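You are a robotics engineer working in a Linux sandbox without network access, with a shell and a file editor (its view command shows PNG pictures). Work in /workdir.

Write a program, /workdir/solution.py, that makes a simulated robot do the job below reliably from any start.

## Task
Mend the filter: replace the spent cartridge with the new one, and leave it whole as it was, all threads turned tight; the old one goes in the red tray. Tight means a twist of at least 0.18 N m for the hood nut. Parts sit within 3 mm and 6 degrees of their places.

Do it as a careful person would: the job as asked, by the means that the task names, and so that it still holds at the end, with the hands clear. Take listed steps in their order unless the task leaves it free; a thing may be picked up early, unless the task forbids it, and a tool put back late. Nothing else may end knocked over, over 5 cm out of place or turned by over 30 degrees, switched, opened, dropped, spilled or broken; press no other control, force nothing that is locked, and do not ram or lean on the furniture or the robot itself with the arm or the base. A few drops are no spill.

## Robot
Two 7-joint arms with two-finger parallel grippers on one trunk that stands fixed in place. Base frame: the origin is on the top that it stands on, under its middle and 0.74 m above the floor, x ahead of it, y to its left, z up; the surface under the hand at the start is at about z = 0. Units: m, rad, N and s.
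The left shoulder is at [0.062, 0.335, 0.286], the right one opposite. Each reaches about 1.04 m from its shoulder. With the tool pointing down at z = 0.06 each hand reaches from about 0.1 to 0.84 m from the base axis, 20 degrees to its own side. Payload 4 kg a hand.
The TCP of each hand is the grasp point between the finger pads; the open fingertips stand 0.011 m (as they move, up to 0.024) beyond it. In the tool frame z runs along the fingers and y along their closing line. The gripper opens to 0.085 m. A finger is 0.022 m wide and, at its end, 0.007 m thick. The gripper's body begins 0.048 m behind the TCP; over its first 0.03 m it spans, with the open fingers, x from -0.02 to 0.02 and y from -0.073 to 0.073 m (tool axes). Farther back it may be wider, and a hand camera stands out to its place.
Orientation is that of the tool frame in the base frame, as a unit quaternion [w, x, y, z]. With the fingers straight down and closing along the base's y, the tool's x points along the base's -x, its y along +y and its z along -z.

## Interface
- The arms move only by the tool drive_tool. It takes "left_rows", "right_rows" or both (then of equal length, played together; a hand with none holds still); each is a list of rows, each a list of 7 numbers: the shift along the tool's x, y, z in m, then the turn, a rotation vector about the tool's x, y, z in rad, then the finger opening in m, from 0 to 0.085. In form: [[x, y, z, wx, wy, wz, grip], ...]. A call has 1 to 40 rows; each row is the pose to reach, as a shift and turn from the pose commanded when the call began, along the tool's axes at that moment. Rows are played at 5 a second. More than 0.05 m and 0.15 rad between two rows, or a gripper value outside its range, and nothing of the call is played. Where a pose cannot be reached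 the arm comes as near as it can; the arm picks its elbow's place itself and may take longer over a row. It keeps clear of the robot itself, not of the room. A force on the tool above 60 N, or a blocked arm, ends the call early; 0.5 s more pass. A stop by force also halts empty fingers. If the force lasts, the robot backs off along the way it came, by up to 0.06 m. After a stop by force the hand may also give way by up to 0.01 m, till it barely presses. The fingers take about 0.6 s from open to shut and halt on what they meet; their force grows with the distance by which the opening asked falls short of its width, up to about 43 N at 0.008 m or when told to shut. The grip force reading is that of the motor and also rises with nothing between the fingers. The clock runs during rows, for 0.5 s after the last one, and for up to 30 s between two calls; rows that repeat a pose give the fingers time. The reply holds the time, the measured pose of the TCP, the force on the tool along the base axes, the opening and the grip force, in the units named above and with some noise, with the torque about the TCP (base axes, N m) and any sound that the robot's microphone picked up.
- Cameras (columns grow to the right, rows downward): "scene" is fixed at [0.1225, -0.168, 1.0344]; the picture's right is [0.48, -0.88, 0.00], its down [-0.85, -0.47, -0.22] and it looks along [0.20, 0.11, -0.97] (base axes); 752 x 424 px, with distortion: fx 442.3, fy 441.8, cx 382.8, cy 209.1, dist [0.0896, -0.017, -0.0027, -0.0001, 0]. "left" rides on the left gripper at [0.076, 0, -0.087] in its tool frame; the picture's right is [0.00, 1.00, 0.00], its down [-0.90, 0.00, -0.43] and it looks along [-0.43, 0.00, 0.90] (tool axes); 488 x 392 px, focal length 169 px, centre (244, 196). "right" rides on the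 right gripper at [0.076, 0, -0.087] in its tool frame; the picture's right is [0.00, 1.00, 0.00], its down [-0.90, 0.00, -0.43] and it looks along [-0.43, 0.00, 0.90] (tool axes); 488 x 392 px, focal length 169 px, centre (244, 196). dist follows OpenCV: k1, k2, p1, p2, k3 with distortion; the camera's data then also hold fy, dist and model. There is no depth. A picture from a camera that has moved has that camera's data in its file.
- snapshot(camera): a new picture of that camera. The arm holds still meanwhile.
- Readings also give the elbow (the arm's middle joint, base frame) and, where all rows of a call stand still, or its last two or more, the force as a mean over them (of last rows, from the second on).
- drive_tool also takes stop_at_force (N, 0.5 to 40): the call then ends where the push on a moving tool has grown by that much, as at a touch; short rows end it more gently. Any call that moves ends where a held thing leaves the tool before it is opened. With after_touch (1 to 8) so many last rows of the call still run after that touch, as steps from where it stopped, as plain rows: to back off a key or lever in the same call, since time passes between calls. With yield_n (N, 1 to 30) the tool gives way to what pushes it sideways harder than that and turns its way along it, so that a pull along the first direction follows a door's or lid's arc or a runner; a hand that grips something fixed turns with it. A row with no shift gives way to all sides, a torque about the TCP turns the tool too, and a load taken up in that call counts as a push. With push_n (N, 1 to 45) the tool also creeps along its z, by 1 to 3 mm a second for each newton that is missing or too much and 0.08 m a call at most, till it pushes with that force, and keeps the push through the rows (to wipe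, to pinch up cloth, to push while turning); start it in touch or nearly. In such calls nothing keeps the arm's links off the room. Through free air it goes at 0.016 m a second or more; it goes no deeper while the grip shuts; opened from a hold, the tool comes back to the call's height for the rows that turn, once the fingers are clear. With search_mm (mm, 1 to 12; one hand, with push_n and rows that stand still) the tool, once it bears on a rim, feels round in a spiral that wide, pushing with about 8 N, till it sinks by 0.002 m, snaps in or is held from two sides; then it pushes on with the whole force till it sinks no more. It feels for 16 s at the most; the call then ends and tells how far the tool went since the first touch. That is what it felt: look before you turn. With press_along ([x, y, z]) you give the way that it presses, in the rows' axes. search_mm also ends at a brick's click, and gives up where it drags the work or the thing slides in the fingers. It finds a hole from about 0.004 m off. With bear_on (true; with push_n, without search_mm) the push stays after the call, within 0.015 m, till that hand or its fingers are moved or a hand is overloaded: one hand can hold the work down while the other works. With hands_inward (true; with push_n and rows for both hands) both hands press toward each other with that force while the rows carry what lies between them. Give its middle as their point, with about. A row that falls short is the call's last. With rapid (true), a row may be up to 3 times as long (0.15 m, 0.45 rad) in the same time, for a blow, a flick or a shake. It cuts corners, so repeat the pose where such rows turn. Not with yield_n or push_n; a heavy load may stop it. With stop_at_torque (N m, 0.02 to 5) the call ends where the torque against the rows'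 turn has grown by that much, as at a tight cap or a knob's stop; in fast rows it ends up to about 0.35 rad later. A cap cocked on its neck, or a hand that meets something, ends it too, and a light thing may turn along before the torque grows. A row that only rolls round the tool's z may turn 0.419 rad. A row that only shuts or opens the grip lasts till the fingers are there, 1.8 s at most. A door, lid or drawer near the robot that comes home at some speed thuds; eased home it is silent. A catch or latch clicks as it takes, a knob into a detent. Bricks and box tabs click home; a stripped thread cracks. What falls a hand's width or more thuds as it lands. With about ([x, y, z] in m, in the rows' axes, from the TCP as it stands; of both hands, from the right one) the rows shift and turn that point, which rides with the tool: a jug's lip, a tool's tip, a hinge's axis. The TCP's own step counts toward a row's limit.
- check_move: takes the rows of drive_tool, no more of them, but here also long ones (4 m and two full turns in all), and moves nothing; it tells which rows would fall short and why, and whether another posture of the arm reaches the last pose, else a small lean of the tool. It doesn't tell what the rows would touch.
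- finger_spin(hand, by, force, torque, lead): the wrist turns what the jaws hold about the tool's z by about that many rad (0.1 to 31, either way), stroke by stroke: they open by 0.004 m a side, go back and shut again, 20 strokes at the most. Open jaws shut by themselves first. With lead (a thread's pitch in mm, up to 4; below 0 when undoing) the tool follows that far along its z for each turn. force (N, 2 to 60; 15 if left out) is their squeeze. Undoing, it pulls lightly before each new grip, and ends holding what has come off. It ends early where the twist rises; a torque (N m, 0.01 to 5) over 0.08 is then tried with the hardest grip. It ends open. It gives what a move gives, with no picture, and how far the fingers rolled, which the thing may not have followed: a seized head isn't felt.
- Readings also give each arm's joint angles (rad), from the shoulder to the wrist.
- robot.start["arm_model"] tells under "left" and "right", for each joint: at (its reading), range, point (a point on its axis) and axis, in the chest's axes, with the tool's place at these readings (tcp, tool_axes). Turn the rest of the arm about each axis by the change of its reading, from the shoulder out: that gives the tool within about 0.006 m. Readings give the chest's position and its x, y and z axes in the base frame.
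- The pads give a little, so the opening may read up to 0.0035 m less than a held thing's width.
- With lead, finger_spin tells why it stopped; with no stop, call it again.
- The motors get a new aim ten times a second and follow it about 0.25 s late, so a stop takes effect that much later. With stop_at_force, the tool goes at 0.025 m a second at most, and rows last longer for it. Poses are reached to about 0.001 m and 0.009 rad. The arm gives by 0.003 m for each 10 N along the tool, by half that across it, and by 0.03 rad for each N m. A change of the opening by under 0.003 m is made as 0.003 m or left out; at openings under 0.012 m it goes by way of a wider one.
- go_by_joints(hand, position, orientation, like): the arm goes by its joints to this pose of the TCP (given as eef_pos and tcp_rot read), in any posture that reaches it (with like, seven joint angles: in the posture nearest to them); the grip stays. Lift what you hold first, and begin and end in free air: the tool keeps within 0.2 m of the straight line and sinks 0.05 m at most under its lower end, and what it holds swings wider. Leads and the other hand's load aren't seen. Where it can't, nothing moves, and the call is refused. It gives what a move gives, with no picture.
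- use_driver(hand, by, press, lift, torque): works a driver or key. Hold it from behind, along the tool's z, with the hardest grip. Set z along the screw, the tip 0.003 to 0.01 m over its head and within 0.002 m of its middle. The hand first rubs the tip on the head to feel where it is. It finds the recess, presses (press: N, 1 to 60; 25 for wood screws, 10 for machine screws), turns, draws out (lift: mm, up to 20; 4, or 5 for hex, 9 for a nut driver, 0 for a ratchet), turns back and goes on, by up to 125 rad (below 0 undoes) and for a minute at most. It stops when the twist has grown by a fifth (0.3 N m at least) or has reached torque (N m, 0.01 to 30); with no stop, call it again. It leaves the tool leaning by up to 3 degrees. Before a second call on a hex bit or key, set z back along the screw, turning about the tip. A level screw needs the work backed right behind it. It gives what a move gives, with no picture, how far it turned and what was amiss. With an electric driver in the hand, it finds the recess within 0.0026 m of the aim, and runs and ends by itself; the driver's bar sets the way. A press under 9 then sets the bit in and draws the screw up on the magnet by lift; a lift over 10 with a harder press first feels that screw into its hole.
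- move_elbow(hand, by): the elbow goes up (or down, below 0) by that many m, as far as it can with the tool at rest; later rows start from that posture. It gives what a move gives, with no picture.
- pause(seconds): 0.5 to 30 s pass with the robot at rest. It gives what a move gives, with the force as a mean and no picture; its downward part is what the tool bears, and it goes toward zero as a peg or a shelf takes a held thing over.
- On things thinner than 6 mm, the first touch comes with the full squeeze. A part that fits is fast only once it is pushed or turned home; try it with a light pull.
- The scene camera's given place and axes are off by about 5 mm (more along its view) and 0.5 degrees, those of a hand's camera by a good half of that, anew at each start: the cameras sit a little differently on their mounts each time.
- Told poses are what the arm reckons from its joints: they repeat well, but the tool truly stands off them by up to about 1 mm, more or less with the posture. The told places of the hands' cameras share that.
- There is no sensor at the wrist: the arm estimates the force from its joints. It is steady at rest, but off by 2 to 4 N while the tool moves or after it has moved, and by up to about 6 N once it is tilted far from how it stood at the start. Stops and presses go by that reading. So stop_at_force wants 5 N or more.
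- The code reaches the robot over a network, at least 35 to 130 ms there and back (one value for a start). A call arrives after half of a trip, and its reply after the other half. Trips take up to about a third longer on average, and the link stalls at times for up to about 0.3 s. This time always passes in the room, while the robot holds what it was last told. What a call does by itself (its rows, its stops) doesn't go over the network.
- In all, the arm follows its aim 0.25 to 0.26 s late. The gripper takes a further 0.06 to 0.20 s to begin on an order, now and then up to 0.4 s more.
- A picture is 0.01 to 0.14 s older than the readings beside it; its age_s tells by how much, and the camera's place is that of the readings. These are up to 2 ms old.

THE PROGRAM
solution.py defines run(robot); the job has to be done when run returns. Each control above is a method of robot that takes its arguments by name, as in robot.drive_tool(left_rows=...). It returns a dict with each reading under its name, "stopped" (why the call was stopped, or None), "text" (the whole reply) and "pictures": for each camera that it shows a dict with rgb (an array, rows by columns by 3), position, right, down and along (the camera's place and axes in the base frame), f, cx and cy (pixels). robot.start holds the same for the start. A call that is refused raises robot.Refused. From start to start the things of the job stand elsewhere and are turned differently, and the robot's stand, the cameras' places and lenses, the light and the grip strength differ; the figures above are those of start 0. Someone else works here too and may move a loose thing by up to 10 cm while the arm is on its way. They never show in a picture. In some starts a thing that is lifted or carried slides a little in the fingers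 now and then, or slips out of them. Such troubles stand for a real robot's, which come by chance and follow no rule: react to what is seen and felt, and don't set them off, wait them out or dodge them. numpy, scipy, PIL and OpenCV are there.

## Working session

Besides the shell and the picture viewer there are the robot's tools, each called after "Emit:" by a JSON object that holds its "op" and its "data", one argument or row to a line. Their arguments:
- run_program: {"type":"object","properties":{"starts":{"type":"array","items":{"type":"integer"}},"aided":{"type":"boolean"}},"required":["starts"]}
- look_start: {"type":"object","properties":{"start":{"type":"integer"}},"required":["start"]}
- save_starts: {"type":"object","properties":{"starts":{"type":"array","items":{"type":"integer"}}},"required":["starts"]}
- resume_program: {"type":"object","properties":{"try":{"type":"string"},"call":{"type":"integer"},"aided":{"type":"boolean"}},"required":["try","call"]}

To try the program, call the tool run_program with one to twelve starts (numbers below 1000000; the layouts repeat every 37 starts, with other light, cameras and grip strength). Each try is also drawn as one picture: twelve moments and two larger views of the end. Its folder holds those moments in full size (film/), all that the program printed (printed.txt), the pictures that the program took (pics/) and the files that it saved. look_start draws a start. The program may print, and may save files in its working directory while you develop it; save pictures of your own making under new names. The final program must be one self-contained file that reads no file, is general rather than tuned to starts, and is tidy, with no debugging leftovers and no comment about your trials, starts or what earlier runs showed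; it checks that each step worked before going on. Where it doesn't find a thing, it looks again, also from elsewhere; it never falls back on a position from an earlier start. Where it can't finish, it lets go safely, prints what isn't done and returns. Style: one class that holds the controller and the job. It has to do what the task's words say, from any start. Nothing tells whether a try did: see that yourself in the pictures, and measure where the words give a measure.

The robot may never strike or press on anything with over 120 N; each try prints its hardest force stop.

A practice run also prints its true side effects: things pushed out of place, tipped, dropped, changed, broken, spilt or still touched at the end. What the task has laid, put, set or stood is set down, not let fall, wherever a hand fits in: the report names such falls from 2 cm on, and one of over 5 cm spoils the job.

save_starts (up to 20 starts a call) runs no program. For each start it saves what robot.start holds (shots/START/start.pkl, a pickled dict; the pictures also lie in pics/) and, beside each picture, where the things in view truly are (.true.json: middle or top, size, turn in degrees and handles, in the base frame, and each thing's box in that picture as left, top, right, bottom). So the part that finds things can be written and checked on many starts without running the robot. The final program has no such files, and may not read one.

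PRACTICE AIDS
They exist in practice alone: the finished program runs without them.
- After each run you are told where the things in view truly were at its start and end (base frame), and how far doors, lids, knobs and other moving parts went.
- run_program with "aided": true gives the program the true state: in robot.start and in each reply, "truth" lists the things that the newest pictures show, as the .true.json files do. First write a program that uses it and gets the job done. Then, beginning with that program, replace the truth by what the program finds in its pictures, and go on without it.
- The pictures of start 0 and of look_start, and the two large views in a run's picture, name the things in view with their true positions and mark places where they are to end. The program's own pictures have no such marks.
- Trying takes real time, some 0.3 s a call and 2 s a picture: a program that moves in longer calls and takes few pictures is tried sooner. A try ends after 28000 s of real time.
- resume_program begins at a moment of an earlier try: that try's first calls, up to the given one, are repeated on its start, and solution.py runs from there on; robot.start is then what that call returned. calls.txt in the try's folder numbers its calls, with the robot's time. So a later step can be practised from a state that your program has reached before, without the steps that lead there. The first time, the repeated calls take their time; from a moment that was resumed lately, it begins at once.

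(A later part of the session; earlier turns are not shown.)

```bash
cd /workdir; wc dev/vis.py dev/job.py dev/devtail.py; cat dev/vis.py
```

```text
  440  3085 23384 dev/vis.py
  691  3714 34935 dev/job.py
   64   478  3872 dev/devtail.py
 1195  7277 62191 total
"""Replaces the spent cartridge of the fume filter and screws the hood back on."""
from types import SimpleNamespace as Record

import cv2
import numpy as np
from scipy.spatial.transform import Rotation

MM = 1e-3
TURN = 2 * np.pi


# ---------------------------------------------------------------- poses (4 x 4 matrices)

def spin(vector):
    return Rotation.from_rotvec(vector).as_matrix()


def frame(position=(0, 0, 0), axes=None):
    pose = np.eye(4)
    pose[:3, 3] = position
    if axes is not None:
        pose[:3, :3] = axes
    return pose


def upright(x=0.0, y=0.0, z=0.0, yaw=0.0):
    return frame((x, y, z), spin((0, 0, yaw)))


def turned(pose, yaw):
    """The pose turned about the vertical through its own origin."""
    return frame(pose[:3, 3], spin((0, 0, yaw)) @ pose[:3, :3])


def apply(pose, points):
    return np.asarray(points) @ pose[:3, :3].T + pose[:3, 3]


def heading(pose):
    return np.arctan2(pose[1, 0], pose[0, 0])


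def wrap(angle, period=TURN):
    return (angle + period / 2) % period - period / 2


def gap(a, b):
    """The level distance between two poses."""
    return np.linalg.norm(a[:2, 3] - b[:2, 3])


def ramp(x, zero, one):
    return np.clip((x - zero) / (one - zero), 0, 1)


# ---------------------------------------------------------------- shapes of the parts (mm)

TABLE, HAND, VAGUE, BLUE, ORANGE, RED, TAN, GREEN, DARK, PALE, BLACK = range(11)
# Each colour as log red/green, log blue/green and log brightness, against the table's grey.
TINT = np.array([(0, 0, 0), (0, 0, -1), (0, 0, 0), (-0.22, 0.23, -0.5), (0.57, -0.5, -0.5), (0.87, 0, -0.5),
                 (0.15, -0.28, -0.2), (-0.18, -0.16, -0.5), (0, 0.04, -0.9), (0, 0, 0.1), (0, 0.04, -1.7)])
# Hue and its tolerance in degrees, and the least saturation.
HUES = {BLUE: (134, 25, 0.18), ORANGE: (-41, 17, 0.42), RED: (0, 8, 0.45), TAN: (-62, 13, 0.2), GREEN: (-138, 25, 0.15)}


def box(colour, x0, x1, y0, y1, z0, z1):
    (x0, x1), (y0, y1) = sorted((x0, x1)), sorted((y0, y1))
    return colour, np.array([[x0, y0], [x1, y0], [x1, y1], [x0, y1]], float), z0, z1


def drum(colour, radius, z0, z1, x=0.0, sides=20):
    angles = np.arange(sides) * TURN / sides
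    return colour, np.c_[x + radius * np.cos(angles), radius * np.sin(angles)], z0, z1


def shape(solids, spacing=2.5):
    """Turns coloured prisms into bounding planes, for casting rays, and into points along their edges."""
    planes, first, corners, points, tangents = [], [], [], [], []
    for _, polygon, z0, z1 in solids:
        first.append(len(planes))
        planes += [(0, 0, 1, z1), (0, 0, -1, -z0)]
        for a, b in zip(polygon, np.roll(polygon, -1, 0)):
            normal = np.array([b[1] - a[1], a[0] - b[0]]) / np.linalg.norm(b - a)
            planes.append((*normal, 0, normal @ a))
            corners += [(*a, z0), (*a, z1)]
            for p, q in np.array([((*a, z0), (*b, z0)), ((*a, z1), (*b, z1)), ((*a, z0), (*a, z1))]):
                length = np.linalg.norm(q - p)
                count = int(length / spacing + 0.5)
                points += [p + (k + 0.5) / count * (q - p) for k in range(count)]
                tangents += [(q - p) / length] * count
    planes = np.array(planes, float)
    return Record(normals=planes[:, :3], offsets=planes[:, 3] * MM, first=np.array(first),
                  owner=np.searchsorted(first, np.arange(len(planes)), "right") - 1,
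                  colours=np.array([solid[0] for solid in solids]), corners=np.array(corners) * MM,
                  points=np.array(points).reshape(-1, 3) * MM, tangents=np.array(tangents).reshape(-1, 3))


def both(solids):
    return solids(1) + solids(-1)


CELLS = [box(DARK, x - 4.65, x + 4.65, y - 4.65, y + 4.65, 56, 56.05)
         for x in np.arange(-1.5, 2) * 11.25 for y in np.arange(-1.5, 2) * 11.25]
KEY = box(VAGUE, -3, 3, 25, 29, 0, 34)
SHAPES = {
    "tub": shape([box(BLUE, -70.4, 70.4, -40.4, 40.8, 0, 8.3), box(BLUE, -31, 31, -30.6, -26, 8.3, 46),
                  box(BLUE, -31, 31, 31, 34.8, 8.3, 46)]
                 + both(lambda k: [box(BLUE, 26 * k, 31 * k, -26, 31, 8.3, 46), box(BLUE, 5 * k, 26 * k, 26, 31, 8.3, 46),
                                   box(BLUE, 31 * k, 66.6 * k, -8.5, 8.5, 8.3, 46), drum(VAGUE, 3.4, 46, 66, 58 * k, 8)])),
    "hood": shape([box(ORANGE, -30.8, 30.8, -30.8, 30.8, 0, 21.8), box(ORANGE, -23.9, 23.9, -23.8, 23.8, 21.8, 40),
                   box(VAGUE, -21.5, 21.5, -21.5, 21.5, 40, 40.05)]
                  + both(lambda k: [box(ORANGE, 30.8 * k, 66.9 * k, -8.9, 8.9, 0, 6), drum(VAGUE, 4, 6, 6.05, 58 * k, 8)])),
    "nut": shape([drum(DARK, 12.55, 28.9, 41), drum(DARK, 7.75, 0, 28.9), drum(BLACK, 3.4, 41, 41.05, sides=12)]),
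    "new cartridge": shape([box(PALE, -25.1, 25.1, -25.1, 25.1, 0, 56), box(GREEN, -21, 21, -25.15, -25.1, 40.2, 53.8),
                            KEY] + CELLS),
    "spent cartridge": shape([box(TAN, -25.1, 25.1, -25.1, 25.1, 0, 56), KEY]),
    "tray": shape([box(RED, -60, 60, -50, 50, 0, 4)]
                  + both(lambda k: [box(RED, 61 * k, 65 * k, -46, 46, 0, 25), box(RED, -56, 56, 51 * k, 55 * k, 0, 25)])),
    "leaflet": shape([box(PALE, -210, 210, 0, 297, -3, 0), box(BLUE, -190, -85, 148, 195, 0, 0.1),
                      box(BLUE, -52, 52, 25, 62, 0, 0.1), box(ORANGE, -25, 30, 62, 98, 0, 0.1),
                      box(BLUE, 73, 195, 25, 93, 0, 0.1), box(ORANGE, 107, 161, 32, 86, 0, 0.2),
                      box(ORANGE, 115, 160, 185, 212, 0, 0.1)], spacing=12),
}
GRID = shape([box(PALE, -25.1, 25.1, -25.1, 25.1, 55.9, 56)] + CELLS)
LEANING = frame(axes=spin((np.radians(60), 0, 0)))
# How each part is searched for: its telling colours, points of the first of them, the size of that patch and the step,
# the turn that repeats the part, and the least likeness and share of its outline that count as a find.
LOOKS = {
    "tub": Record(colours=(BLUE,), anchors=[(0, 0, 20)], size=50, step=8, period=np.pi, sure=(0.6, 0.35)),
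    "hood": Record(colours=(ORANGE,), anchors=[(0, 0, 25)], size=30, step=6, period=np.pi, sure=(0.6, 0.35)),
    "nut": Record(colours=(DARK,), anchors=[(0, 0, 30)], size=12, step=4, period=TURN, sure=(0.6, 0.6)),
    "new cartridge": Record(colours=(DARK,), anchors=[(0, 0, 56)], size=16, step=2, period=np.pi / 2, sure=(0.48, 0.4)),
    "spent cartridge": Record(colours=(TAN,), anchors=[(0, 0, 40)], size=25, step=6, period=np.pi / 2, sure=(0.6, 0.35)),
    "tray": Record(colours=(RED,), anchors=[(0, 0, 12)], size=45, step=8, period=np.pi, sure=(0.8, 0)),
    "leaflet": Record(colours=(ORANGE, PALE), anchors=[(134, 59, 0), (3, 80, 0)], size=22, step=8, period=TURN, sure=(0.42, 0.3)),
}
# The label that tells a keyed part's front: its colour, the least share of that, and where it is.
LABELS = {"tub": Record(colour=PALE, least=0.1, x=(-22, 22), y=-30.6, z=(32, 40)),
          "new cartridge": Record(colour=GREEN, least=0.15, x=(-20, 20), y=-25.1, z=(41, 53))}


def part(kind, pose=None, **more):
    return Record(kind=kind, shape=SHAPES[kind], pose=pose, **more)


def besides(things, group):
    return [thing for thing in things if all(thing is not member for member in group)]


def fingertip(width):
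    """How far the fingertips stand beyond the TCP at an opening."""
    return 0.0243 - 0.0572 * (0.996 - np.sqrt(1 - (width / 0.1143 - 0.087) ** 2))


def gripper(tool, width):
    """The gripper, a little oversize, as far as it hides things from its camera."""
    w, tip = width / 2 / MM, fingertip(width) / MM
    solids = [box(HAND, -21, 21, -60, 60, -80, -54)] + both(lambda k: [
        box(HAND, -12, 12, k * w, k * (w + 14), tip - 40, tip + 1),
        box(HAND, -15, 15, k * (w + 3), k * (w + 33), -60, tip - 38),
        box(HAND, -20, 20, k * max(w - 3, 4), k * (w + 17), -60, tip - 42),
        box(HAND, -20, 20, k * w * 0.75, k * (w + 38), -70, tip - 56)])
    return Record(shape=shape(solids, spacing=1e3), pose=tool)


# ---------------------------------------------------------------- pictures

def make_view(picture, mount=np.eye(4), screens=()):
    """A picture without distortion, with its colours measured against the table; screens are what rides on the hand."""
    rgb = picture["rgb"]
    focal = np.array([picture["f"], picture.get("fy") or picture["f"]], float)
    centre = np.array([picture["cx"], picture["cy"]]) - 0.5
    if picture.get("dist") is not None:
        matrix = np.array([[focal[0], 0, centre[0]], [0, focal[1], centre[1]], [0, 0, 1]])
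        rgb = cv2.undistort(rgb, matrix, np.array(picture["dist"], float))
    rgb = rgb.astype(np.float32)
    axes = Rotation.from_matrix(np.array([picture["right"], picture["down"], picture["along"]]).T).as_matrix()
    told = frame(picture["position"], axes)
    log = np.log(cv2.GaussianBlur(rgb, (0, 0), 0.6) + 8)
    tint = np.dstack([log[..., 0] - log[..., 1], log[..., 2] - log[..., 1], log.mean(2)])
    grey = (np.abs(tint[..., :2]) < 0.3).all(2) & (tint[..., 2] > 4.3) & (tint[..., 2] < 5.25)
    tint -= np.median(tint[grey] if grey.any() else tint.reshape(-1, 3), 0)
    return Record(rgb=rgb, tint=tint, focal=focal, centre=centre, told=told, pose=told @ mount, screens=list(screens))


def project(view, points):
    seen = (points - view.pose[:3, 3]) @ view.pose[:3, :3]
    return seen[..., :2] / np.maximum(seen[..., 2:], 1e-3) * view.focal + view.centre


def rays(view, pixels):
    return np.c_[(pixels - view.centre) / view.focal, np.ones(len(pixels))] @ view.pose[:3, :3].T


def sample(image, pixels):
    pixels = np.ascontiguousarray(pixels, np.float32)
    if pixels.ndim == 2:
        return cv2.remap(image, pixels[None], None, cv2.INTER_LINEAR)[0]
    return cv2.remap(image, pixels, None, cv2.INTER_LINEAR)


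def lattice(xs, ys):
    return np.stack(np.meshgrid(xs, ys), -1)


def cast(view, things, pixels):
    """Depth, colour and normal of the first surface behind each pixel, be it a thing's or the table's."""
    eye, ways = view.pose[:3, 3], rays(view, pixels)
    depth = np.minimum(eye[2] / np.maximum(-ways[:, 2], 1e-6), 10.0)
    colour, normal = np.full(len(ways), TABLE), np.tile([0.0, 0, 1], (len(ways), 1))
    for thing in things:
        body = thing.shape
        normals = body.normals @ thing.pose[:3, :3].T
        slope = ways @ normals.T
        slope[np.abs(slope) < 1e-9] = 1e-9
        reach = (body.offsets - normals @ (eye - thing.pose[:3, 3])) / slope
        entry = np.where(slope < 0, reach, -1.0)
        near = np.maximum.reduceat(entry, body.first, 1)
        far = np.minimum.reduceat(np.where(slope > 0, reach, 1e9), body.first, 1)
        near[(near >= far) | (near < 0)] = 1e9
        hit = np.flatnonzero(near.min(1) < depth)
        solid = near[hit].argmin(1)
        face = np.where(body.owner == solid[:, None], entry[hit], -2).argmax(1)
        depth[hit], colour[hit], normal[hit] = near[hit, solid], body.colours[solid], normals[face]
    return Record(depth=depth, colour=colour, normal=normal, point=eye + ways * depth[:, None])


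def likeness(view, colour):
    """How much each pixel looks like a colour, from 0 to 1."""
    red, blue, light = np.moveaxis(view.tint, 2, 0)
    saturation = np.hypot(red, blue)
    if colour == DARK:
        return ramp(saturation, 0.35, 0.2) * ramp(light, 0.5, -1.3)
    if colour == PALE:
        return ramp(saturation, 0.2, 0.1) * ramp(light, -0.6, 0.4)
    hue, tolerance, least = HUES[colour]
    off = np.abs(wrap(np.degrees(np.arctan2(blue, red)) - hue, 360))
    return ramp(off, 1.6 * tolerance, tolerance) * ramp(saturation, 0.55 * least, least)


def open_pixels(view, screens):
    """1 where none of the screens is in the picture, else 0."""
    height, width = view.rgb.shape[:2]
    pixels = lattice(np.arange(1.5, width, 4), np.arange(1.5, height, 4))
    free = cast(view, screens, pixels.reshape(-1, 2)).colour.reshape(pixels.shape[:2]) == TABLE
    free = cv2.resize(free.astype(np.float32), (width, height), interpolation=cv2.INTER_NEAREST)
    return free * (view.rgb.max(2) > 0)


# ---------------------------------------------------------------- finding a part by its colours

def best_shift(view, maps, group, shifts):
    """The level shift at which the group's colours agree best with the picture's, and that agreement."""
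    bare = group[0].kind == "new cartridge" and group[0].pose[2, 2] > 0.9
    if bare:
        group = [Record(shape=GRID, pose=group[0].pose)]
    corners = project(view, np.vstack([apply(t.pose, t.shape.corners) for t in group]))
    low, high = corners.min(0), corners.max(0)
    margin = 0 if bare else 0.15 * (high - low).max()
    pixels = lattice(*np.linspace(low - margin, high + margin, 26).T).reshape(-1, 2)
    hit = cast(view, group, pixels)
    used = (hit.colour != VAGUE) & ~(bare & (hit.colour == TABLE))
    if used.sum() < 20:
        return 0.0, shifts[0]
    seen = sample(maps.image, project(view, hit.point[used] + np.c_[shifts, np.zeros(len(shifts))][:, None]))
    weight = seen[..., 0]
    total = weight.sum(1, keepdims=True) + 1e-6
    scores = 0
    for k, colour in enumerate(maps.colours):
        wanted = (hit.colour[used] == colour) | ((colour == DARK) & (hit.colour[used] == BLACK))
        a, b = (x - (weight * x).sum(1, keepdims=True) / total for x in (wanted[None], seen[..., k + 1]))
        spread = ((weight * a * a).sum(1) + 1e-6) * ((weight * b * b).sum(1) + 0.004 * total[:, 0])
        scores = scores + (weight * a * b).sum(1) / np.sqrt(spread) * ramp(weight @ wanted / max(wanted.sum(), 1), 0.1, 0.6)
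    return scores.max() / len(maps.colours), shifts[scores.argmax()]


def blobs(view, maps, looks, height, centre, radius, count):
    """The level places near a centre where a patch of the first colour stands out."""
    cell = max(0.0015, 0.5 * looks.step * MM)
    span = np.arange(-radius, radius, cell)
    places = lattice(centre[0] + span, centre[1] + span)
    seen = sample(maps.image, project(view, np.dstack([places, np.full(places.shape[:2], height)])))
    plan = np.ascontiguousarray(seen[..., 1])
    if looks is LOOKS["new cartridge"]:
        plan = cv2.morphologyEx(-plan, cv2.MORPH_TOPHAT, np.ones((5, 5)))
    plan *= seen[..., 0]
    sigma = 0.7 * looks.size * MM / cell
    peak = cv2.GaussianBlur(plan, (0, 0), sigma) - cv2.GaussianBlur(plan, (0, 0), 2 * sigma)
    tops = np.argwhere((peak == cv2.dilate(peak, np.ones((int(2 * sigma) | 1,) * 2))) & (peak > 0.008))
    return [places[i, j] for i, j in sorted(tops, key=lambda ij: -peak[tuple(ij)])[:count]]


def search(view, group, screens, centre=None, radius=0.0):
    """Moves a group of parts on the table to where it looks most likely, and gives that likeness.

    It is sought within the radius of the centre, or else right around where it is thought to be."""
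    lead = group[0]
    looks = LOOKS[lead.kind]
    colours = list(dict.fromkeys(c for t in group if t is lead or t.kind == "tub" for c in LOOKS[t.kind].colours))
    layers = [open_pixels(view, screens)] + [cv2.GaussianBlur(likeness(view, c), (0, 0), 0.7) for c in colours]
    maps = Record(colours=colours, image=np.dstack(layers).astype(np.float32))
    rides = [np.linalg.inv(lead.pose) @ t.pose for t in group]
    span = np.arange(-4, 5) if looks.step > 3 else np.arange(-8, 9)
    steps = lattice(span, span).reshape(-1, 2) * looks.step * MM
    round_one = lead.kind == "nut" and abs(lead.pose[2, 2]) > 0.9

    def placed(pose):
        return [Record(kind=t.kind, shape=t.shape, pose=pose @ ride) for t, ride in zip(group, rides)]

    def best(poses, shifts):
        results = [(*best_shift(view, maps, placed(pose), shifts), pose) for pose in poses]
        score, shift, pose = max(results, key=lambda r: r[0])
        return score, upright(*shift) @ pose

    def polish(pose, scale):
        return best([turned(pose, yaw * scale) for yaw in ((0,) if round_one else (-0.24, -0.12, 0, 0.12, 0.24))], steps * scale)

    starts = [polish(lead.pose, 1.0)[1]] if centre is None else []
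    for anchor in np.array(looks.anchors) * MM if centre is not None else ():
        period = looks.period if abs(lead.pose[2, 2]) > 0.9 else TURN
        poses = [turned(lead.pose, yaw) for yaw in ((0,) if round_one else np.arange(-period / 2, period / 2, 0.16))]
        for place in blobs(view, maps, looks, apply(lead.pose, anchor)[2], centre, radius, 6):
            starts.append(best([upright(*(place - apply(pose, anchor)[:2])) @ pose for pose in poses], steps)[1])
    if not starts:
        return 0.0
    score, pose = max((polish(polish(pose, 0.5)[1], 0.2) for pose in starts), key=lambda r: r[0])
    for thing, ride in zip(group, rides):
        thing.pose = pose @ ride
    return score


def label_share(view, scene, kind, pose):
    """How much of a part's label shows where it would be at this pose."""
    label = LABELS[kind]
    x, z = lattice(np.linspace(*label.x, 20), np.linspace(*label.z, 5)).reshape(-1, 2).T
    points = apply(pose, np.c_[x, np.full(len(x), label.y), z] * MM)
    pixels = project(view, points)
    way = view.pose[:3, 3] - points.mean(0)
    if -way @ pose[:3, 1] < 0.2 * np.linalg.norm(way):
        return 0.0
    shows = np.linalg.norm(cast(view, scene + view.screens, pixels).point - points, axis=1) < 0.02
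    return (sample(likeness(view, label.colour).astype(np.float32), pixels).ravel() * shows).mean()


def bare_table(view, places):
    """Which of these level places show as plain table."""
    light = cv2.GaussianBlur(view.tint[..., 2], (0, 0), 0.8)
    rough = cv2.morphologyEx(light, cv2.MORPH_GRADIENT, np.ones((3, 3)))
    plain = (np.hypot(view.tint[..., 0], view.tint[..., 1]) < 0.14) & (light > -0.6) & (light < 0.3) & (rough < 0.12)
    points = np.dstack([places, np.zeros(places.shape[:2])])
    near = np.linalg.norm(points - view.pose[:3, 3], axis=2) < 0.003 * view.focal[0]
    return near & (sample(plain * open_pixels(view, view.screens), project(view, points)) > 0.9)


# ---------------------------------------------------------------- measuring a part by its edges

def outline(view, scene, thing):
    """The points on a part's edges that show in the picture, with their normals and the colours on both sides."""
    points = apply(thing.pose, thing.shape.points)
    pixels = project(view, points)
    along = project(view, points + thing.shape.tangents @ thing.pose[:3, :3].T * MM) - pixels
    length = np.linalg.norm(along, axis=1)
    depth = (points - view.pose[:3, 3]) @ view.pose[:3, 2]
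    facing = length * depth / view.focal[0] / MM
    inside = (pixels > 4).all(1) & (pixels < np.array(view.rgb.shape[1::-1]) - 5).all(1)
    k = np.flatnonzero(inside & (depth > 0.02) & (facing > 0.3))
    across = along[k][:, ::-1] * (1, -1) / length[k, None]
    a, b = (cast(view, scene + view.screens, pixels[k] + side * across) for side in (-0.05, 0.05))
    ridge = ((a.normal * b.normal).sum(1) < 0.8) & (((b.normal - a.normal) * (b.point - a.point)).sum(1) > 0)
    shows = (np.abs(np.minimum(a.depth, b.depth) - depth[k]) < 0.0006) \
        & ((a.colour != b.colour) | (np.abs(a.depth - b.depth) > 0.002) | ridge) \
        & ~np.isin(a.colour, (HAND, VAGUE)) & ~np.isin(b.colour, (HAND, VAGUE))
    k = k[shows]
    return Record(points=points[k], pixels=pixels[k], across=across[shows], change=TINT[b.colour[shows]] - TINT[a.colour[shows]],
                  weight=np.minimum(facing[k], 1))


def match(view, edge, reach):
    """How many pixels across from each outline point a fitting edge lies in the picture, and how clear it is."""
    offsets = np.arange(-reach - 2, reach + 2.01, 0.5)
    line = edge.pixels[:, None] + offsets[:, None] * edge.across[:, None]
    rgb = sum(sample(view.rgb, line + k * edge.across[:, None, ::-1] * (1, -1)) for k in (-1, 0, 1)) / 3
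    slope = np.sqrt(((rgb[:, 2:] - rgb[:, :-2]) ** 2).mean(2))
    tint = sample(view.tint, line)
    change, wanted = tint[:, 8:] - tint[:, :-8], edge.change.copy()
    wanted[np.hypot(wanted[:, 0], wanted[:, 1]) > 0.1, 2] = 0
    fitting = ramp((change * wanted[:, None]).sum(2) / ((wanted ** 2).sum(1)[:, None] + 1e-6), 0.1, 0.35)
    crease = np.linalg.norm(wanted, axis=1) < 0.15
    fitting[crease] = 0.6 * ramp(np.hypot(change[crease, :, 0], change[crease, :, 1]), 0.35, 0.15)
    here, before, after, offsets = slope[:, 3:-3], slope[:, 2:-4], slope[:, 4:-2], offsets[4:-4]
    clear = fitting * here ** 2 / (here ** 2 + 36) * ((here >= before) & (here > after))
    pick = np.arange(len(clear)), (clear * np.sqrt(here) * np.exp(-(offsets / reach) ** 2)).argmax(1)
    here, before, after = here[pick], before[pick], after[pick]
    return offsets[pick[1]] + 0.25 * np.clip((after - before) / np.maximum(2 * here - before - after, 1e-3), -1, 1), clear[pick]


def fit(views, scene, movers, reaches=(4, 3, 2, 2, 1.5)):
    """Moves groups of parts or cameras till the parts' outlines lie on the edges in the pictures.

    Each mover is a group and how far it is likely to be off, along and about its axes. Each moved part is left with
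    `fitted`, the share of its outline that was found."""
    spread = np.concatenate([np.array(s, float) for _, s in movers]) + 1e-7
    total = np.zeros(len(spread))
    things = [t for t in scene if any(t is member for group, _ in movers for member in group)]
    for reach in reaches:
        slopes, offsets, weights = [np.zeros((0, len(spread)))], [np.zeros(0)], [np.zeros(0)]
        for thing in things:
            found = shown = 0.0
            for view in views:
                edge = outline(view, scene, thing)
                if not len(edge.points):
                    continue
                offset, clear = match(view, edge, reach)
                seen = (edge.points - view.pose[:3, 3]) @ view.pose[:3, :3]
                across = edge.across * view.focal
                pull = np.c_[across, -(across * seen[:, :2]).sum(1) / seen[:, 2]] / seen[:, 2:] @ view.pose[:3, :3].T
                slope = np.zeros((len(pull), len(spread)))
                for i, (group, _) in enumerate(movers):
                    for member, anchor, sign in ((thing, group[0].pose, 1), (view, view.pose, -1)):
                        if any(member is other for other in group):
                            lever = np.cross(edge.points - anchor[:3, 3], pull)
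                            slope[:, 6 * i:6 * i + 6] = sign * np.c_[pull @ anchor[:3, :3], lever @ anchor[:3, :3]]
                slopes.append(slope)
                offsets.append(offset)
                weights.append(clear * edge.weight)
                found += edge.weight @ ((clear > 0.2) & (np.abs(offset) < 1))
                shown += edge.weight.sum()
            thing.fitted = found / max(shown, 20)
        slope, offset, weight = np.vstack(slopes), np.concatenate(offsets), np.concatenate(weights)
        step = np.zeros(len(spread))
        for soft in np.geomspace(reach, 0.3 * reach, 6):
            w = weight / (1 + ((offset - slope @ step) / soft) ** 2) ** 2
            step = np.linalg.solve(slope.T @ (slope * w[:, None]) + np.diag(spread ** -2.0),
                                   slope.T @ (w * offset) - total / spread ** 2)
        total += step
        for (group, _), change in zip(movers, step.reshape(-1, 6)):
            motion = frame(change[:3], spin(change[3:]))
            shared = group[0].pose @ motion @ np.linalg.inv(group[0].pose)
            for member in group:
                member.pose = shared @ member.pose if hasattr(member, "shape") else member.pose @ motion
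```

```bash
cd /workdir; sed -n 1,420p dev/job.py
```

```text
# ---------------------------------------------------------------- the robot and its job

DOWN = frame(axes=np.diag([1.0, -1.0, -1.0]))
WRIST, NEAR, FAR = 0.31, 0.26, 0.72     # the wrist's distance from the TCP, and its limits from the shoulder
SWING = 0.75 * np.pi                    # how far the hand rolls to either side; at 0 its camera points outward
HOVER = 0.14                            # the empty hand clears everything at this height
LEVEL = (0.01, 0.01, 0, 0, 0, 0.1)      # how a part that stands on the table may be off
PITCH, STUD = 0.001, 0.014              # the thread's pitch, and how far a stud stands out of the hood
TIGHT = 0.18
# How each part is taken: the TCP's height over its foot, the opening before, and the width between the jaws.
GRIPS = {"nut": Record(height=0.0505, opening=0.038, width=0.024),
         "hood": Record(height=0.026, opening=0.08, width=0.062),
         "new cartridge": Record(height=0.061, opening=0.072, width=0.05),
         "spent cartridge": Record(height=0.061, opening=0.072, width=0.05)}


def above(pose, height):
    return frame((*pose[:2, 3], height), pose[:3, :3])


def lifted(pose, rise):
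    return above(pose, pose[2, 3] + rise)


def misfit(a, b):
    """How far two poses lie apart across the table, for a part about 0.1 m long."""
    return gap(a, b) + 0.05 * Rotation.from_matrix(a[:3, :3] @ b[:3, :3].T).magnitude()


class FilterJob:
    """Takes the filter apart, changes its cartridge and builds it up again. What goes amiss raises RuntimeError."""

    def __init__(self, robot):
        self.robot = robot
        start = robot.start
        self.arms = []
        for name in ("left", "right"):
            model = start["arm_model"][name]
            self.arms.append(Record(name=name, opening=min(start[name + "_width"], 0.085), mount=None,
                                    shoulder=start["chest position"] + np.array(model["point"][1]) @ start["chest axes"],
                                    sense=np.sign(np.dot(model["axis"][6], model["tool_axes"][2]))))
        self.arm, self.held, self.hold = None, None, None
        self.note(start)
        for arm in self.arms:
            arm.camera = np.linalg.inv(arm.tool) @ make_view(start["pictures"][arm.name]).told
        # A part's seat is its place in the tub's frame; it is mounted while it sits there.
        self.tub = part("tub", seat=np.eye(4), mounted=True, oriented=False)
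        self.hood = part("hood", seat=upright(z=0.046), mounted=True)
        self.nuts = [part("nut", seat=upright(x, 0, 0.052), mounted=True, screwed=True) for x in (0.058, -0.058)]
        self.spent = part("spent cartridge", seat=upright(z=0.008), mounted=True)
        self.new = part("new cartridge", seat=upright(z=0.008), mounted=False, oriented=False)
        self.tray = part("tray", mounted=False)
        self.leaflet = part("leaflet", mounted=False)
        self.parts = [self.hood, self.tub, *self.nuts, self.spent, self.new, self.tray, self.leaflet]
        self.surveyed, self.bad_spots, self.home = [], [], None

    # ------------------------------------------------------------ the job

    def run(self):
        steps = [("find the parts", self.survey),
                 ("take the first nut off", self.put_aside, self.nuts[0]),
                 ("take the second nut off", self.put_aside, self.nuts[1]),
                 ("take the hood off", self.put_aside, self.hood),
                 ("put the spent cartridge in the tray", self.discard),
                 ("put the new cartridge in", self.put_on, self.new),
                 ("put the hood on", self.put_on, self.hood),
                 ("put the first nut on", self.put_on, self.nuts[0]),
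                 ("tighten the first nut", self.tighten, self.nuts[0]),
                 ("put the second nut on", self.put_on, self.nuts[1]),
                 ("tighten the second nut", self.tighten, self.nuts[1]),
                 ("set the filter straight", self.straighten),
                 ("check the result", self.inspect)]
        for k, (name, *step) in enumerate(steps):
            if not self.insist(name, *step):
                self.give_up()
                print("Not done:", "; ".join(later[0] for later in steps[k:]))
                return
        print("The filter is mended.")

    def insist(self, name, step, *things):
        for attempt in range(5):
            try:
                if attempt:
                    self.draw_back()
                step(*things)
                return True
            except (RuntimeError, self.robot.Refused) as trouble:
                print(f"While trying to {name}: {trouble}")
        return False

    def give_up(self):
        for step in (self.draw_back, self.park):
            try:
                step()
            except (RuntimeError, self.robot.Refused) as trouble:
                print(f"While letting go: {trouble}")

    def survey(self):
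        """Finds the parts, and measures the filter and the hand's camera against each other."""
        pictures = self.robot.start["pictures"]
        self.surveyed = [make_view(pictures["scene"])] + [
            make_view(pictures[arm.name], screens=[gripper(arm.tool, arm.width)]) for arm in self.arms]
        for thing in (self.leaflet, self.tub, self.tray, self.new):
            if thing.pose is None:
                self.spot(thing, self.surveyed, 0.8)
        self.choose_arm(self.tub, self.tray, self.new)
        for thing in (self.tray, self.new):
            if thing.pose is None and not self.spot(thing, self.surveyed, 0.8):
                self.seek(thing)
        self.choose_arm(self.tub, self.tray, self.new)

    def put_aside(self, thing):
        if self.held is not thing:
            self.pick(thing, self.tub)
        self.park()

    def discard(self):
        if self.held is not self.spent:
            self.pick(self.spent, self.tray)

        def goal():
            out = self.tray.pose[:2, 3] - self.arm.shoulder[:2]
            reach = np.linalg.norm(out)
            shift = np.clip(np.clip(reach, NEAR, FAR - 0.03) - reach, -0.017, 0.017) * out / reach
            return upright(*shift, 0.004) @ self.tray.pose

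        def aim():
            return self.handiest([self.carrying(turned(goal(), k * TURN / 4)) for k in range(4)])

        self.hover(self.tray, aim)
        self.set_down(self.leaned(aim()))
        self.release()
        if not self.spot(self.spent, [self.look()], 0.05) or gap(self.spent.pose, self.tray.pose) > 0.04:
            raise RuntimeError("the spent cartridge isn't seen in the tray")

    def put_on(self, thing):
        """Sets a part on its seat, or a nut on its stud."""
        if thing is self.new and not self.tub.oriented:
            self.orient(self.tub)
        if self.held is not thing:
            self.pick(thing, self.tub, thing.seat)
        rest, entry = {"nut": (0.006, STUD), "hood": (0, 0.02), "new cartridge": (0, 0.038)}[thing.kind]

        def aim():
            seat = self.tub.pose @ thing.seat
            if thing.kind != "nut":
                return self.carrying(seat)
            across = heading(seat) + TURN / 4 + heading(self.hold)
            return self.handiest([self.carrying(upright(*seat[:3, 3], across + k * np.pi)) for k in (0, 1)])

        self.hover(self.tub, aim)
        if thing is self.new and not self.tub.oriented:
            raise RuntimeError("the tub has been moved")
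        for _ in range(5):
            self.settle(lifted(aim(), entry + 0.004))
            self.gauge(self.look(), self.tub)
            if misfit(aim(), self.arm.tool) < 0.0009:
                break
        self.set_down(lifted(aim(), rest), entry - rest + 0.004, force=8)
        thing.mounted, thing.screwed = True, False
        self.release()
        thing.pose = lifted(self.tub.pose @ thing.seat, rest)
        self.check_seat(thing, rest)

    def check_seat(self, thing, rest=0.0):
        view = self.look()
        if not self.spot(self.tub, [view]):
            self.hover(self.tub, lambda: self.over(self.tub.pose))
            view = self.look()
        seat = thing.pose
        fit([view], self.scene(), [([thing], (0.002, 0.002, 0.002, 0.02, 0.02, 0.05))])
        off = np.linalg.norm(thing.pose[:3, 3] - seat[:3, 3])
        thing.pose = seat
        if thing.fitted < 0.4 or off > 0.003:
            raise RuntimeError(f"the {thing.kind} doesn't sit in its place")

    def straighten(self):
        """Slides the filter back to where it stood, if turning the nuts has shifted it."""
        self.hover(self.tub, lambda: self.over(self.tub.pose))
        if misfit(self.tub.pose, self.home) > 0.02:
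            self.grasp(self.hood, self.home @ self.hood.seat)
            self.move(above(self.carrying(self.home @ self.hood.seat), self.arm.tool[2, 3]), step=0.006, turn=0.05,
                      stop_at_force=15)
            self.shift_filter(self.hood.pose @ np.linalg.inv(self.hood.seat), besides(self.group(self.tub), [self.hood]))
            self.release()
            self.home = self.tub.pose

    def inspect(self):
        self.hover(self.tub, lambda: self.handiest([self.over(self.tub.pose, yaw=heading(self.tub.pose) + k * TURN / 4)
                                                    for k in (-1, 1)]))
        for thing in (self.hood, *self.nuts):
            self.check_seat(thing)
        self.move(above(self.arm.tool, 0.22))

    # ------------------------------------------------------------ the nuts

    def roll(self, angle, opening, turn=0.2, sink=0.0, **options):
        """Sets the opening, then rolls the hand clockwise about its own axis."""
        self.arm.opening = opening
        count = int(np.ceil(abs(angle) / turn))
        return self.drive([frame((0, 0, sink * t), spin((0, 0, angle * t))) for t in np.linspace(0, 1, count + 1)], **options)

    def regrip(self, nut, swing):
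        """Lets go of a nut on its stud, rolls back and closes on it anew, centred by eye."""
        self.held = None
        self.roll(self.swing() - swing, GRIPS["nut"].opening)
        self.gauge(self.look(), self.tub)
        self.settle(self.over(nut.pose, nut.pose[2, 3] + GRIPS["nut"].height, swing=swing), 0.0006)
        self.squeeze(nut, 0.021)

    def stroke(self, nut, angle):
        """Turns the held nut along its thread."""
        sink = PITCH * angle / TURN
        self.held = None
        nut.pose = above(nut.pose, np.clip(nut.pose[2, 3] - sink, nut.seat[2, 3], nut.seat[2, 3] + 0.006))
        if self.roll(angle, self.arm.opening, sink=sink):
            raise RuntimeError("the hand was stopped while it turned a nut")

    def unscrew(self, nut):
        """Undoes a nut, and ends holding it just over its stud."""
        self.reach_for(nut, lambda: self.over(nut.pose, nut.pose[2, 3] + GRIPS["nut"].height, swing=-SWING))
        for _ in range(9 if nut.screwed else 2):
            self.regrip(nut, -SWING)
            self.stroke(nut, -2 * SWING)
        nut.screwed = False
        self.take(nut)
        nut.mounted = False
        self.move(lifted(self.arm.tool, 0.012), step=0.004)
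        view, before = self.look(), [t.pose for t in self.group(self.tub)]
        fit([view], self.scene(), [(self.group(self.tub), (0.004, 0.004, 0.004, 0.05, 0.05, 0.05))], (6, 4, 3, 2, 1.5))
        rise = (self.tub.pose @ nut.seat)[2, 3] - nut.seat[2, 3]
        for thing, pose in zip(self.group(self.tub), before):
            thing.pose = pose
        if rise > 0.004:
            self.move(lifted(self.arm.tool, -0.012), step=0.003)
            nut.mounted = True
            self.release()
            raise RuntimeError("the nut still held its stud")

    def tighten(self, nut):
        """Runs a nut down, then turns it in small steps, bearing on it, till the filter turns along on the table.

        Pressed down like that, the filter holds well over the twist that counts as tight."""
        self.reach_for(nut, lambda: self.over(nut.pose, nut.pose[2, 3] + GRIPS["nut"].height, swing=SWING))
        while nut.pose[2, 3] - nut.seat[2, 3] > 0.0019:
            self.regrip(nut, SWING)
            self.stroke(nut, 2 * SWING)
        twists = []
        for _ in range(5):
            self.regrip(nut, SWING)
            self.held = None
            self.roll(0, 0.0)
            for _ in range(18):
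                before = heading(self.tub.pose)
                self.roll(SWING / 9, 0.0, turn=0.07, push_n=13)
                twists.append(self.arm.twist)
                self.gauge(self.look(), self.tub)
                twist = max(twists[-3:]) - np.median(twists[-10:])
                if wrap(before - heading(self.tub.pose)) > 0.05:
                    print(f"A nut is tight, at a twist of about {twist:.2f} N m.")
                    nut.pose = self.tub.pose @ nut.seat
                    self.release()
                    return
        raise RuntimeError("the nut doesn't get tight")

    # ------------------------------------------------------------ taking and leaving parts

    def pick(self, thing, to, seat=None):
        """Takes a part up, held so that the same hand can bring it to another part, or to a seat on that."""
        self.choose_arm(thing, to)
        if thing.kind == "nut" and thing.mounted:
            self.unscrew(thing)
        else:
            self.grasp(thing, None if seat is None or thing.kind == "nut" else to.pose @ seat)
            thing.mounted = False
        self.move(above(self.arm.tool, self.safe_height()), step=0.012)

    def grasp(self, thing, goal):
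        grip = GRIPS[thing.kind]

        def aim():
            if thing.kind == "nut":
                return self.handiest([self.over(thing.pose, grip.height, swing=s) for s in np.linspace(-2, 2, 9)])
            holds = [upright(z=grip.height, yaw=yaw) @ DOWN for yaw in np.arange(0, TURN - 0.1, LOOKS[thing.kind].period)]
            ends = [thing.pose] + ([] if goal is None else [goal])
            return self.leaned(thing.pose @ min(holds, key=lambda hold: max(self.strain(end @ hold) for end in ends)))

        for _ in range(3):
            if thing is self.new and not thing.oriented:
                self.orient(thing)
            self.hover(thing, aim, grip.opening)
            if thing is not self.new or thing.oriented:
                break
        else:
            raise RuntimeError(f"the {thing.kind} doesn't stay where it is")
        self.reach_for(thing, aim)
        self.squeeze(thing, grip.width - 0.008)
        self.gauge(self.look(), thing)
        self.take(thing)

    def reach_for(self, thing, aim):
        """Lowers the open hand round a part."""
        if misfit(aim(), self.arm.tool) > 0.002 or self.arm.opening != GRIPS[thing.kind].opening:
            self.hover(thing, aim, GRIPS[thing.kind].opening)
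            self.move(above(aim(), self.arm.tool[2, 3]))
        if self.move(aim(), step=0.005, stop_at_force=10):
            raise RuntimeError(f"the fingers met something on their way to the {thing.kind}")
        self.gauge(self.look(), thing)
        self.settle(aim(), 0.0006)

    def squeeze(self, thing, opening):
        self.roll(0, opening)
        if not -0.003 < self.arm.width - GRIPS[thing.kind].width < 0.004:
            raise RuntimeError(f"the fingers didn't close on the {thing.kind}")
        self.take(thing)

    def take(self, thing):
        self.held, self.hold = thing, np.linalg.inv(self.arm.tool) @ thing.pose

    def carrying(self, pose):
        """The tool's pose that puts the held part at a pose."""
        return pose @ np.linalg.inv(self.hold)

    def set_down(self, tool, rise=0.008, force=6):
        """Lowers the held part till it bears, which has to be at the given pose of the tool."""
        if self.arm.tool[2, 3] > tool[2, 3] + rise + 0.02:
            self.move(above(tool, self.arm.tool[2, 3]))
            self.move(lifted(tool, rise), step=0.005, stop_at_force=12)
        start = self.arm.tool
        for _ in range(2):
            self.move(above(start, tool[2, 3] - 0.004), step=0.002, stop_at_force=force)
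            if self.arm.tool[2, 3] < tool[2, 3] + 0.0025:
                return
        raise RuntimeError(f"the {self.held.kind} met something on its way down")

    def release(self):
        opening, self.held = min(self.arm.width + 0.016, 0.085), None
        self.roll(0, opening)
        self.move(above(self.arm.tool, HOVER), step=0.015)

    def park(self):
        """Stands the held part on a free spot of the table."""
        thing = self.held
        if thing is None:
            return
        spot = self.free_spot(thing)
        self.bad_spots.append(spot)

        def aim():
            return self.handiest([self.carrying(upright(*spot, 0, heading(thing.pose) + k * TURN / 12)) for k in range(12)])

        self.travel(aim())
        self.gauge(self.look())
        self.set_down(aim())
        self.release()
        thing.pose = upright(*thing.pose[:2, 3], 0, heading(thing.pose))
        if not self.spot(thing, [self.look()]):
            raise RuntimeError(f"the {thing.kind} isn't seen where it was put")

    def free_spot(self, thing):
        """The bare place nearest to the filter where there is room for a part and for the hand that takes it."""
        size, room = (0.03, 0.06) if thing.kind == "nut" else (0.07, 0.1)
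        span = np.arange(-0.45, 0.45, 0.005)
        places = lattice(span, span) + self.tub.pose[:2, 3]
        free = np.any([bare_table(view, places) for view in self.surveyed], 0)
        clear = cv2.distanceTransform(free.astype(np.uint8), cv2.DIST_L2, 5) * 0.005
        places = places[clear > size]
        outlines = np.vstack([apply(t.pose, t.shape.points[::3])[:, :2] for t in besides(self.scene(), [thing])])
        idle = besides(self.arms, [self.arm])[0]
        for place in sorted(places, key=lambda p: np.linalg.norm(p - self.tub.pose[:2, 3])):
            if NEAR + 0.04 < np.linalg.norm(place - self.arm.shoulder[:2]) < FAR - 0.05 \
                    and np.linalg.norm(outlines - place, axis=1).min() > room \
                    and all(np.linalg.norm(place - spot) > 0.04 for spot in self.bad_spots) \
                    and np.linalg.norm(place - idle.tool[:2, 3]) > 0.25 and self.room(np.r_[place, 0]) > 0.1:
                return place
        raise RuntimeError(f"there is no free spot for the {thing.kind}")

    def draw_back(self):
        """Gets the hand clear after a mishap; a part that it holds stays in it."""
        if self.arm is None:
            return
        if self.held is not None and self.held.mounted:
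            self.held = None
        if self.held is None and self.arm.tool[2, 3] < HOVER - 0.01 and self.arm.opening < self.arm.width - 0.001:
            self.roll(0, min(self.arm.width + 0.016, 0.085))
        self.move(above(self.arm.tool, max(self.safe_height(), self.arm.tool[2, 3])), step=0.012)

    # ------------------------------------------------------------ looking

    def scene(self):
        return [thing for thing in self.parts if thing.pose is not None]

    def group(self, thing):
        """The parts that move together with a part, the most telling one first."""
        return [t for t in self.parts if t.mounted] if thing.mounted else [thing]

    def shift_filter(self, pose, group):
        shift = upright(*pose[:2, 3], 0, heading(pose)) @ np.linalg.inv(self.tub.pose)
        for thing in group:
            thing.pose = shift @ thing.pose

    def look(self):
        arm = self.arm
        picture = self.robot.snapshot(camera=arm.name)["pictures"][arm.name]
        view = make_view(picture, np.eye(4) if arm.mount is None else arm.mount)
        arm.tool = view.told @ np.linalg.inv(arm.camera)
        view.screens = [gripper(arm.tool, arm.width)]
        if self.held is not None:
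            self.held.pose = arm.tool @ self.hold
        return view

    def spot(self, thing, views, radius=0.0):
        """Looks for a part within a radius of where it is thought to be, and tells whether it is there."""
        group = self.group(thing)
        lead, known = group[0], thing.pose is not None
        others = besides(self.scene(), group)
        before = best = [t.pose for t in group]
        starts = before if known else [upright(0.45, 0.1) @ (LEANING if t is self.leaflet else t.seat if t.mounted
```

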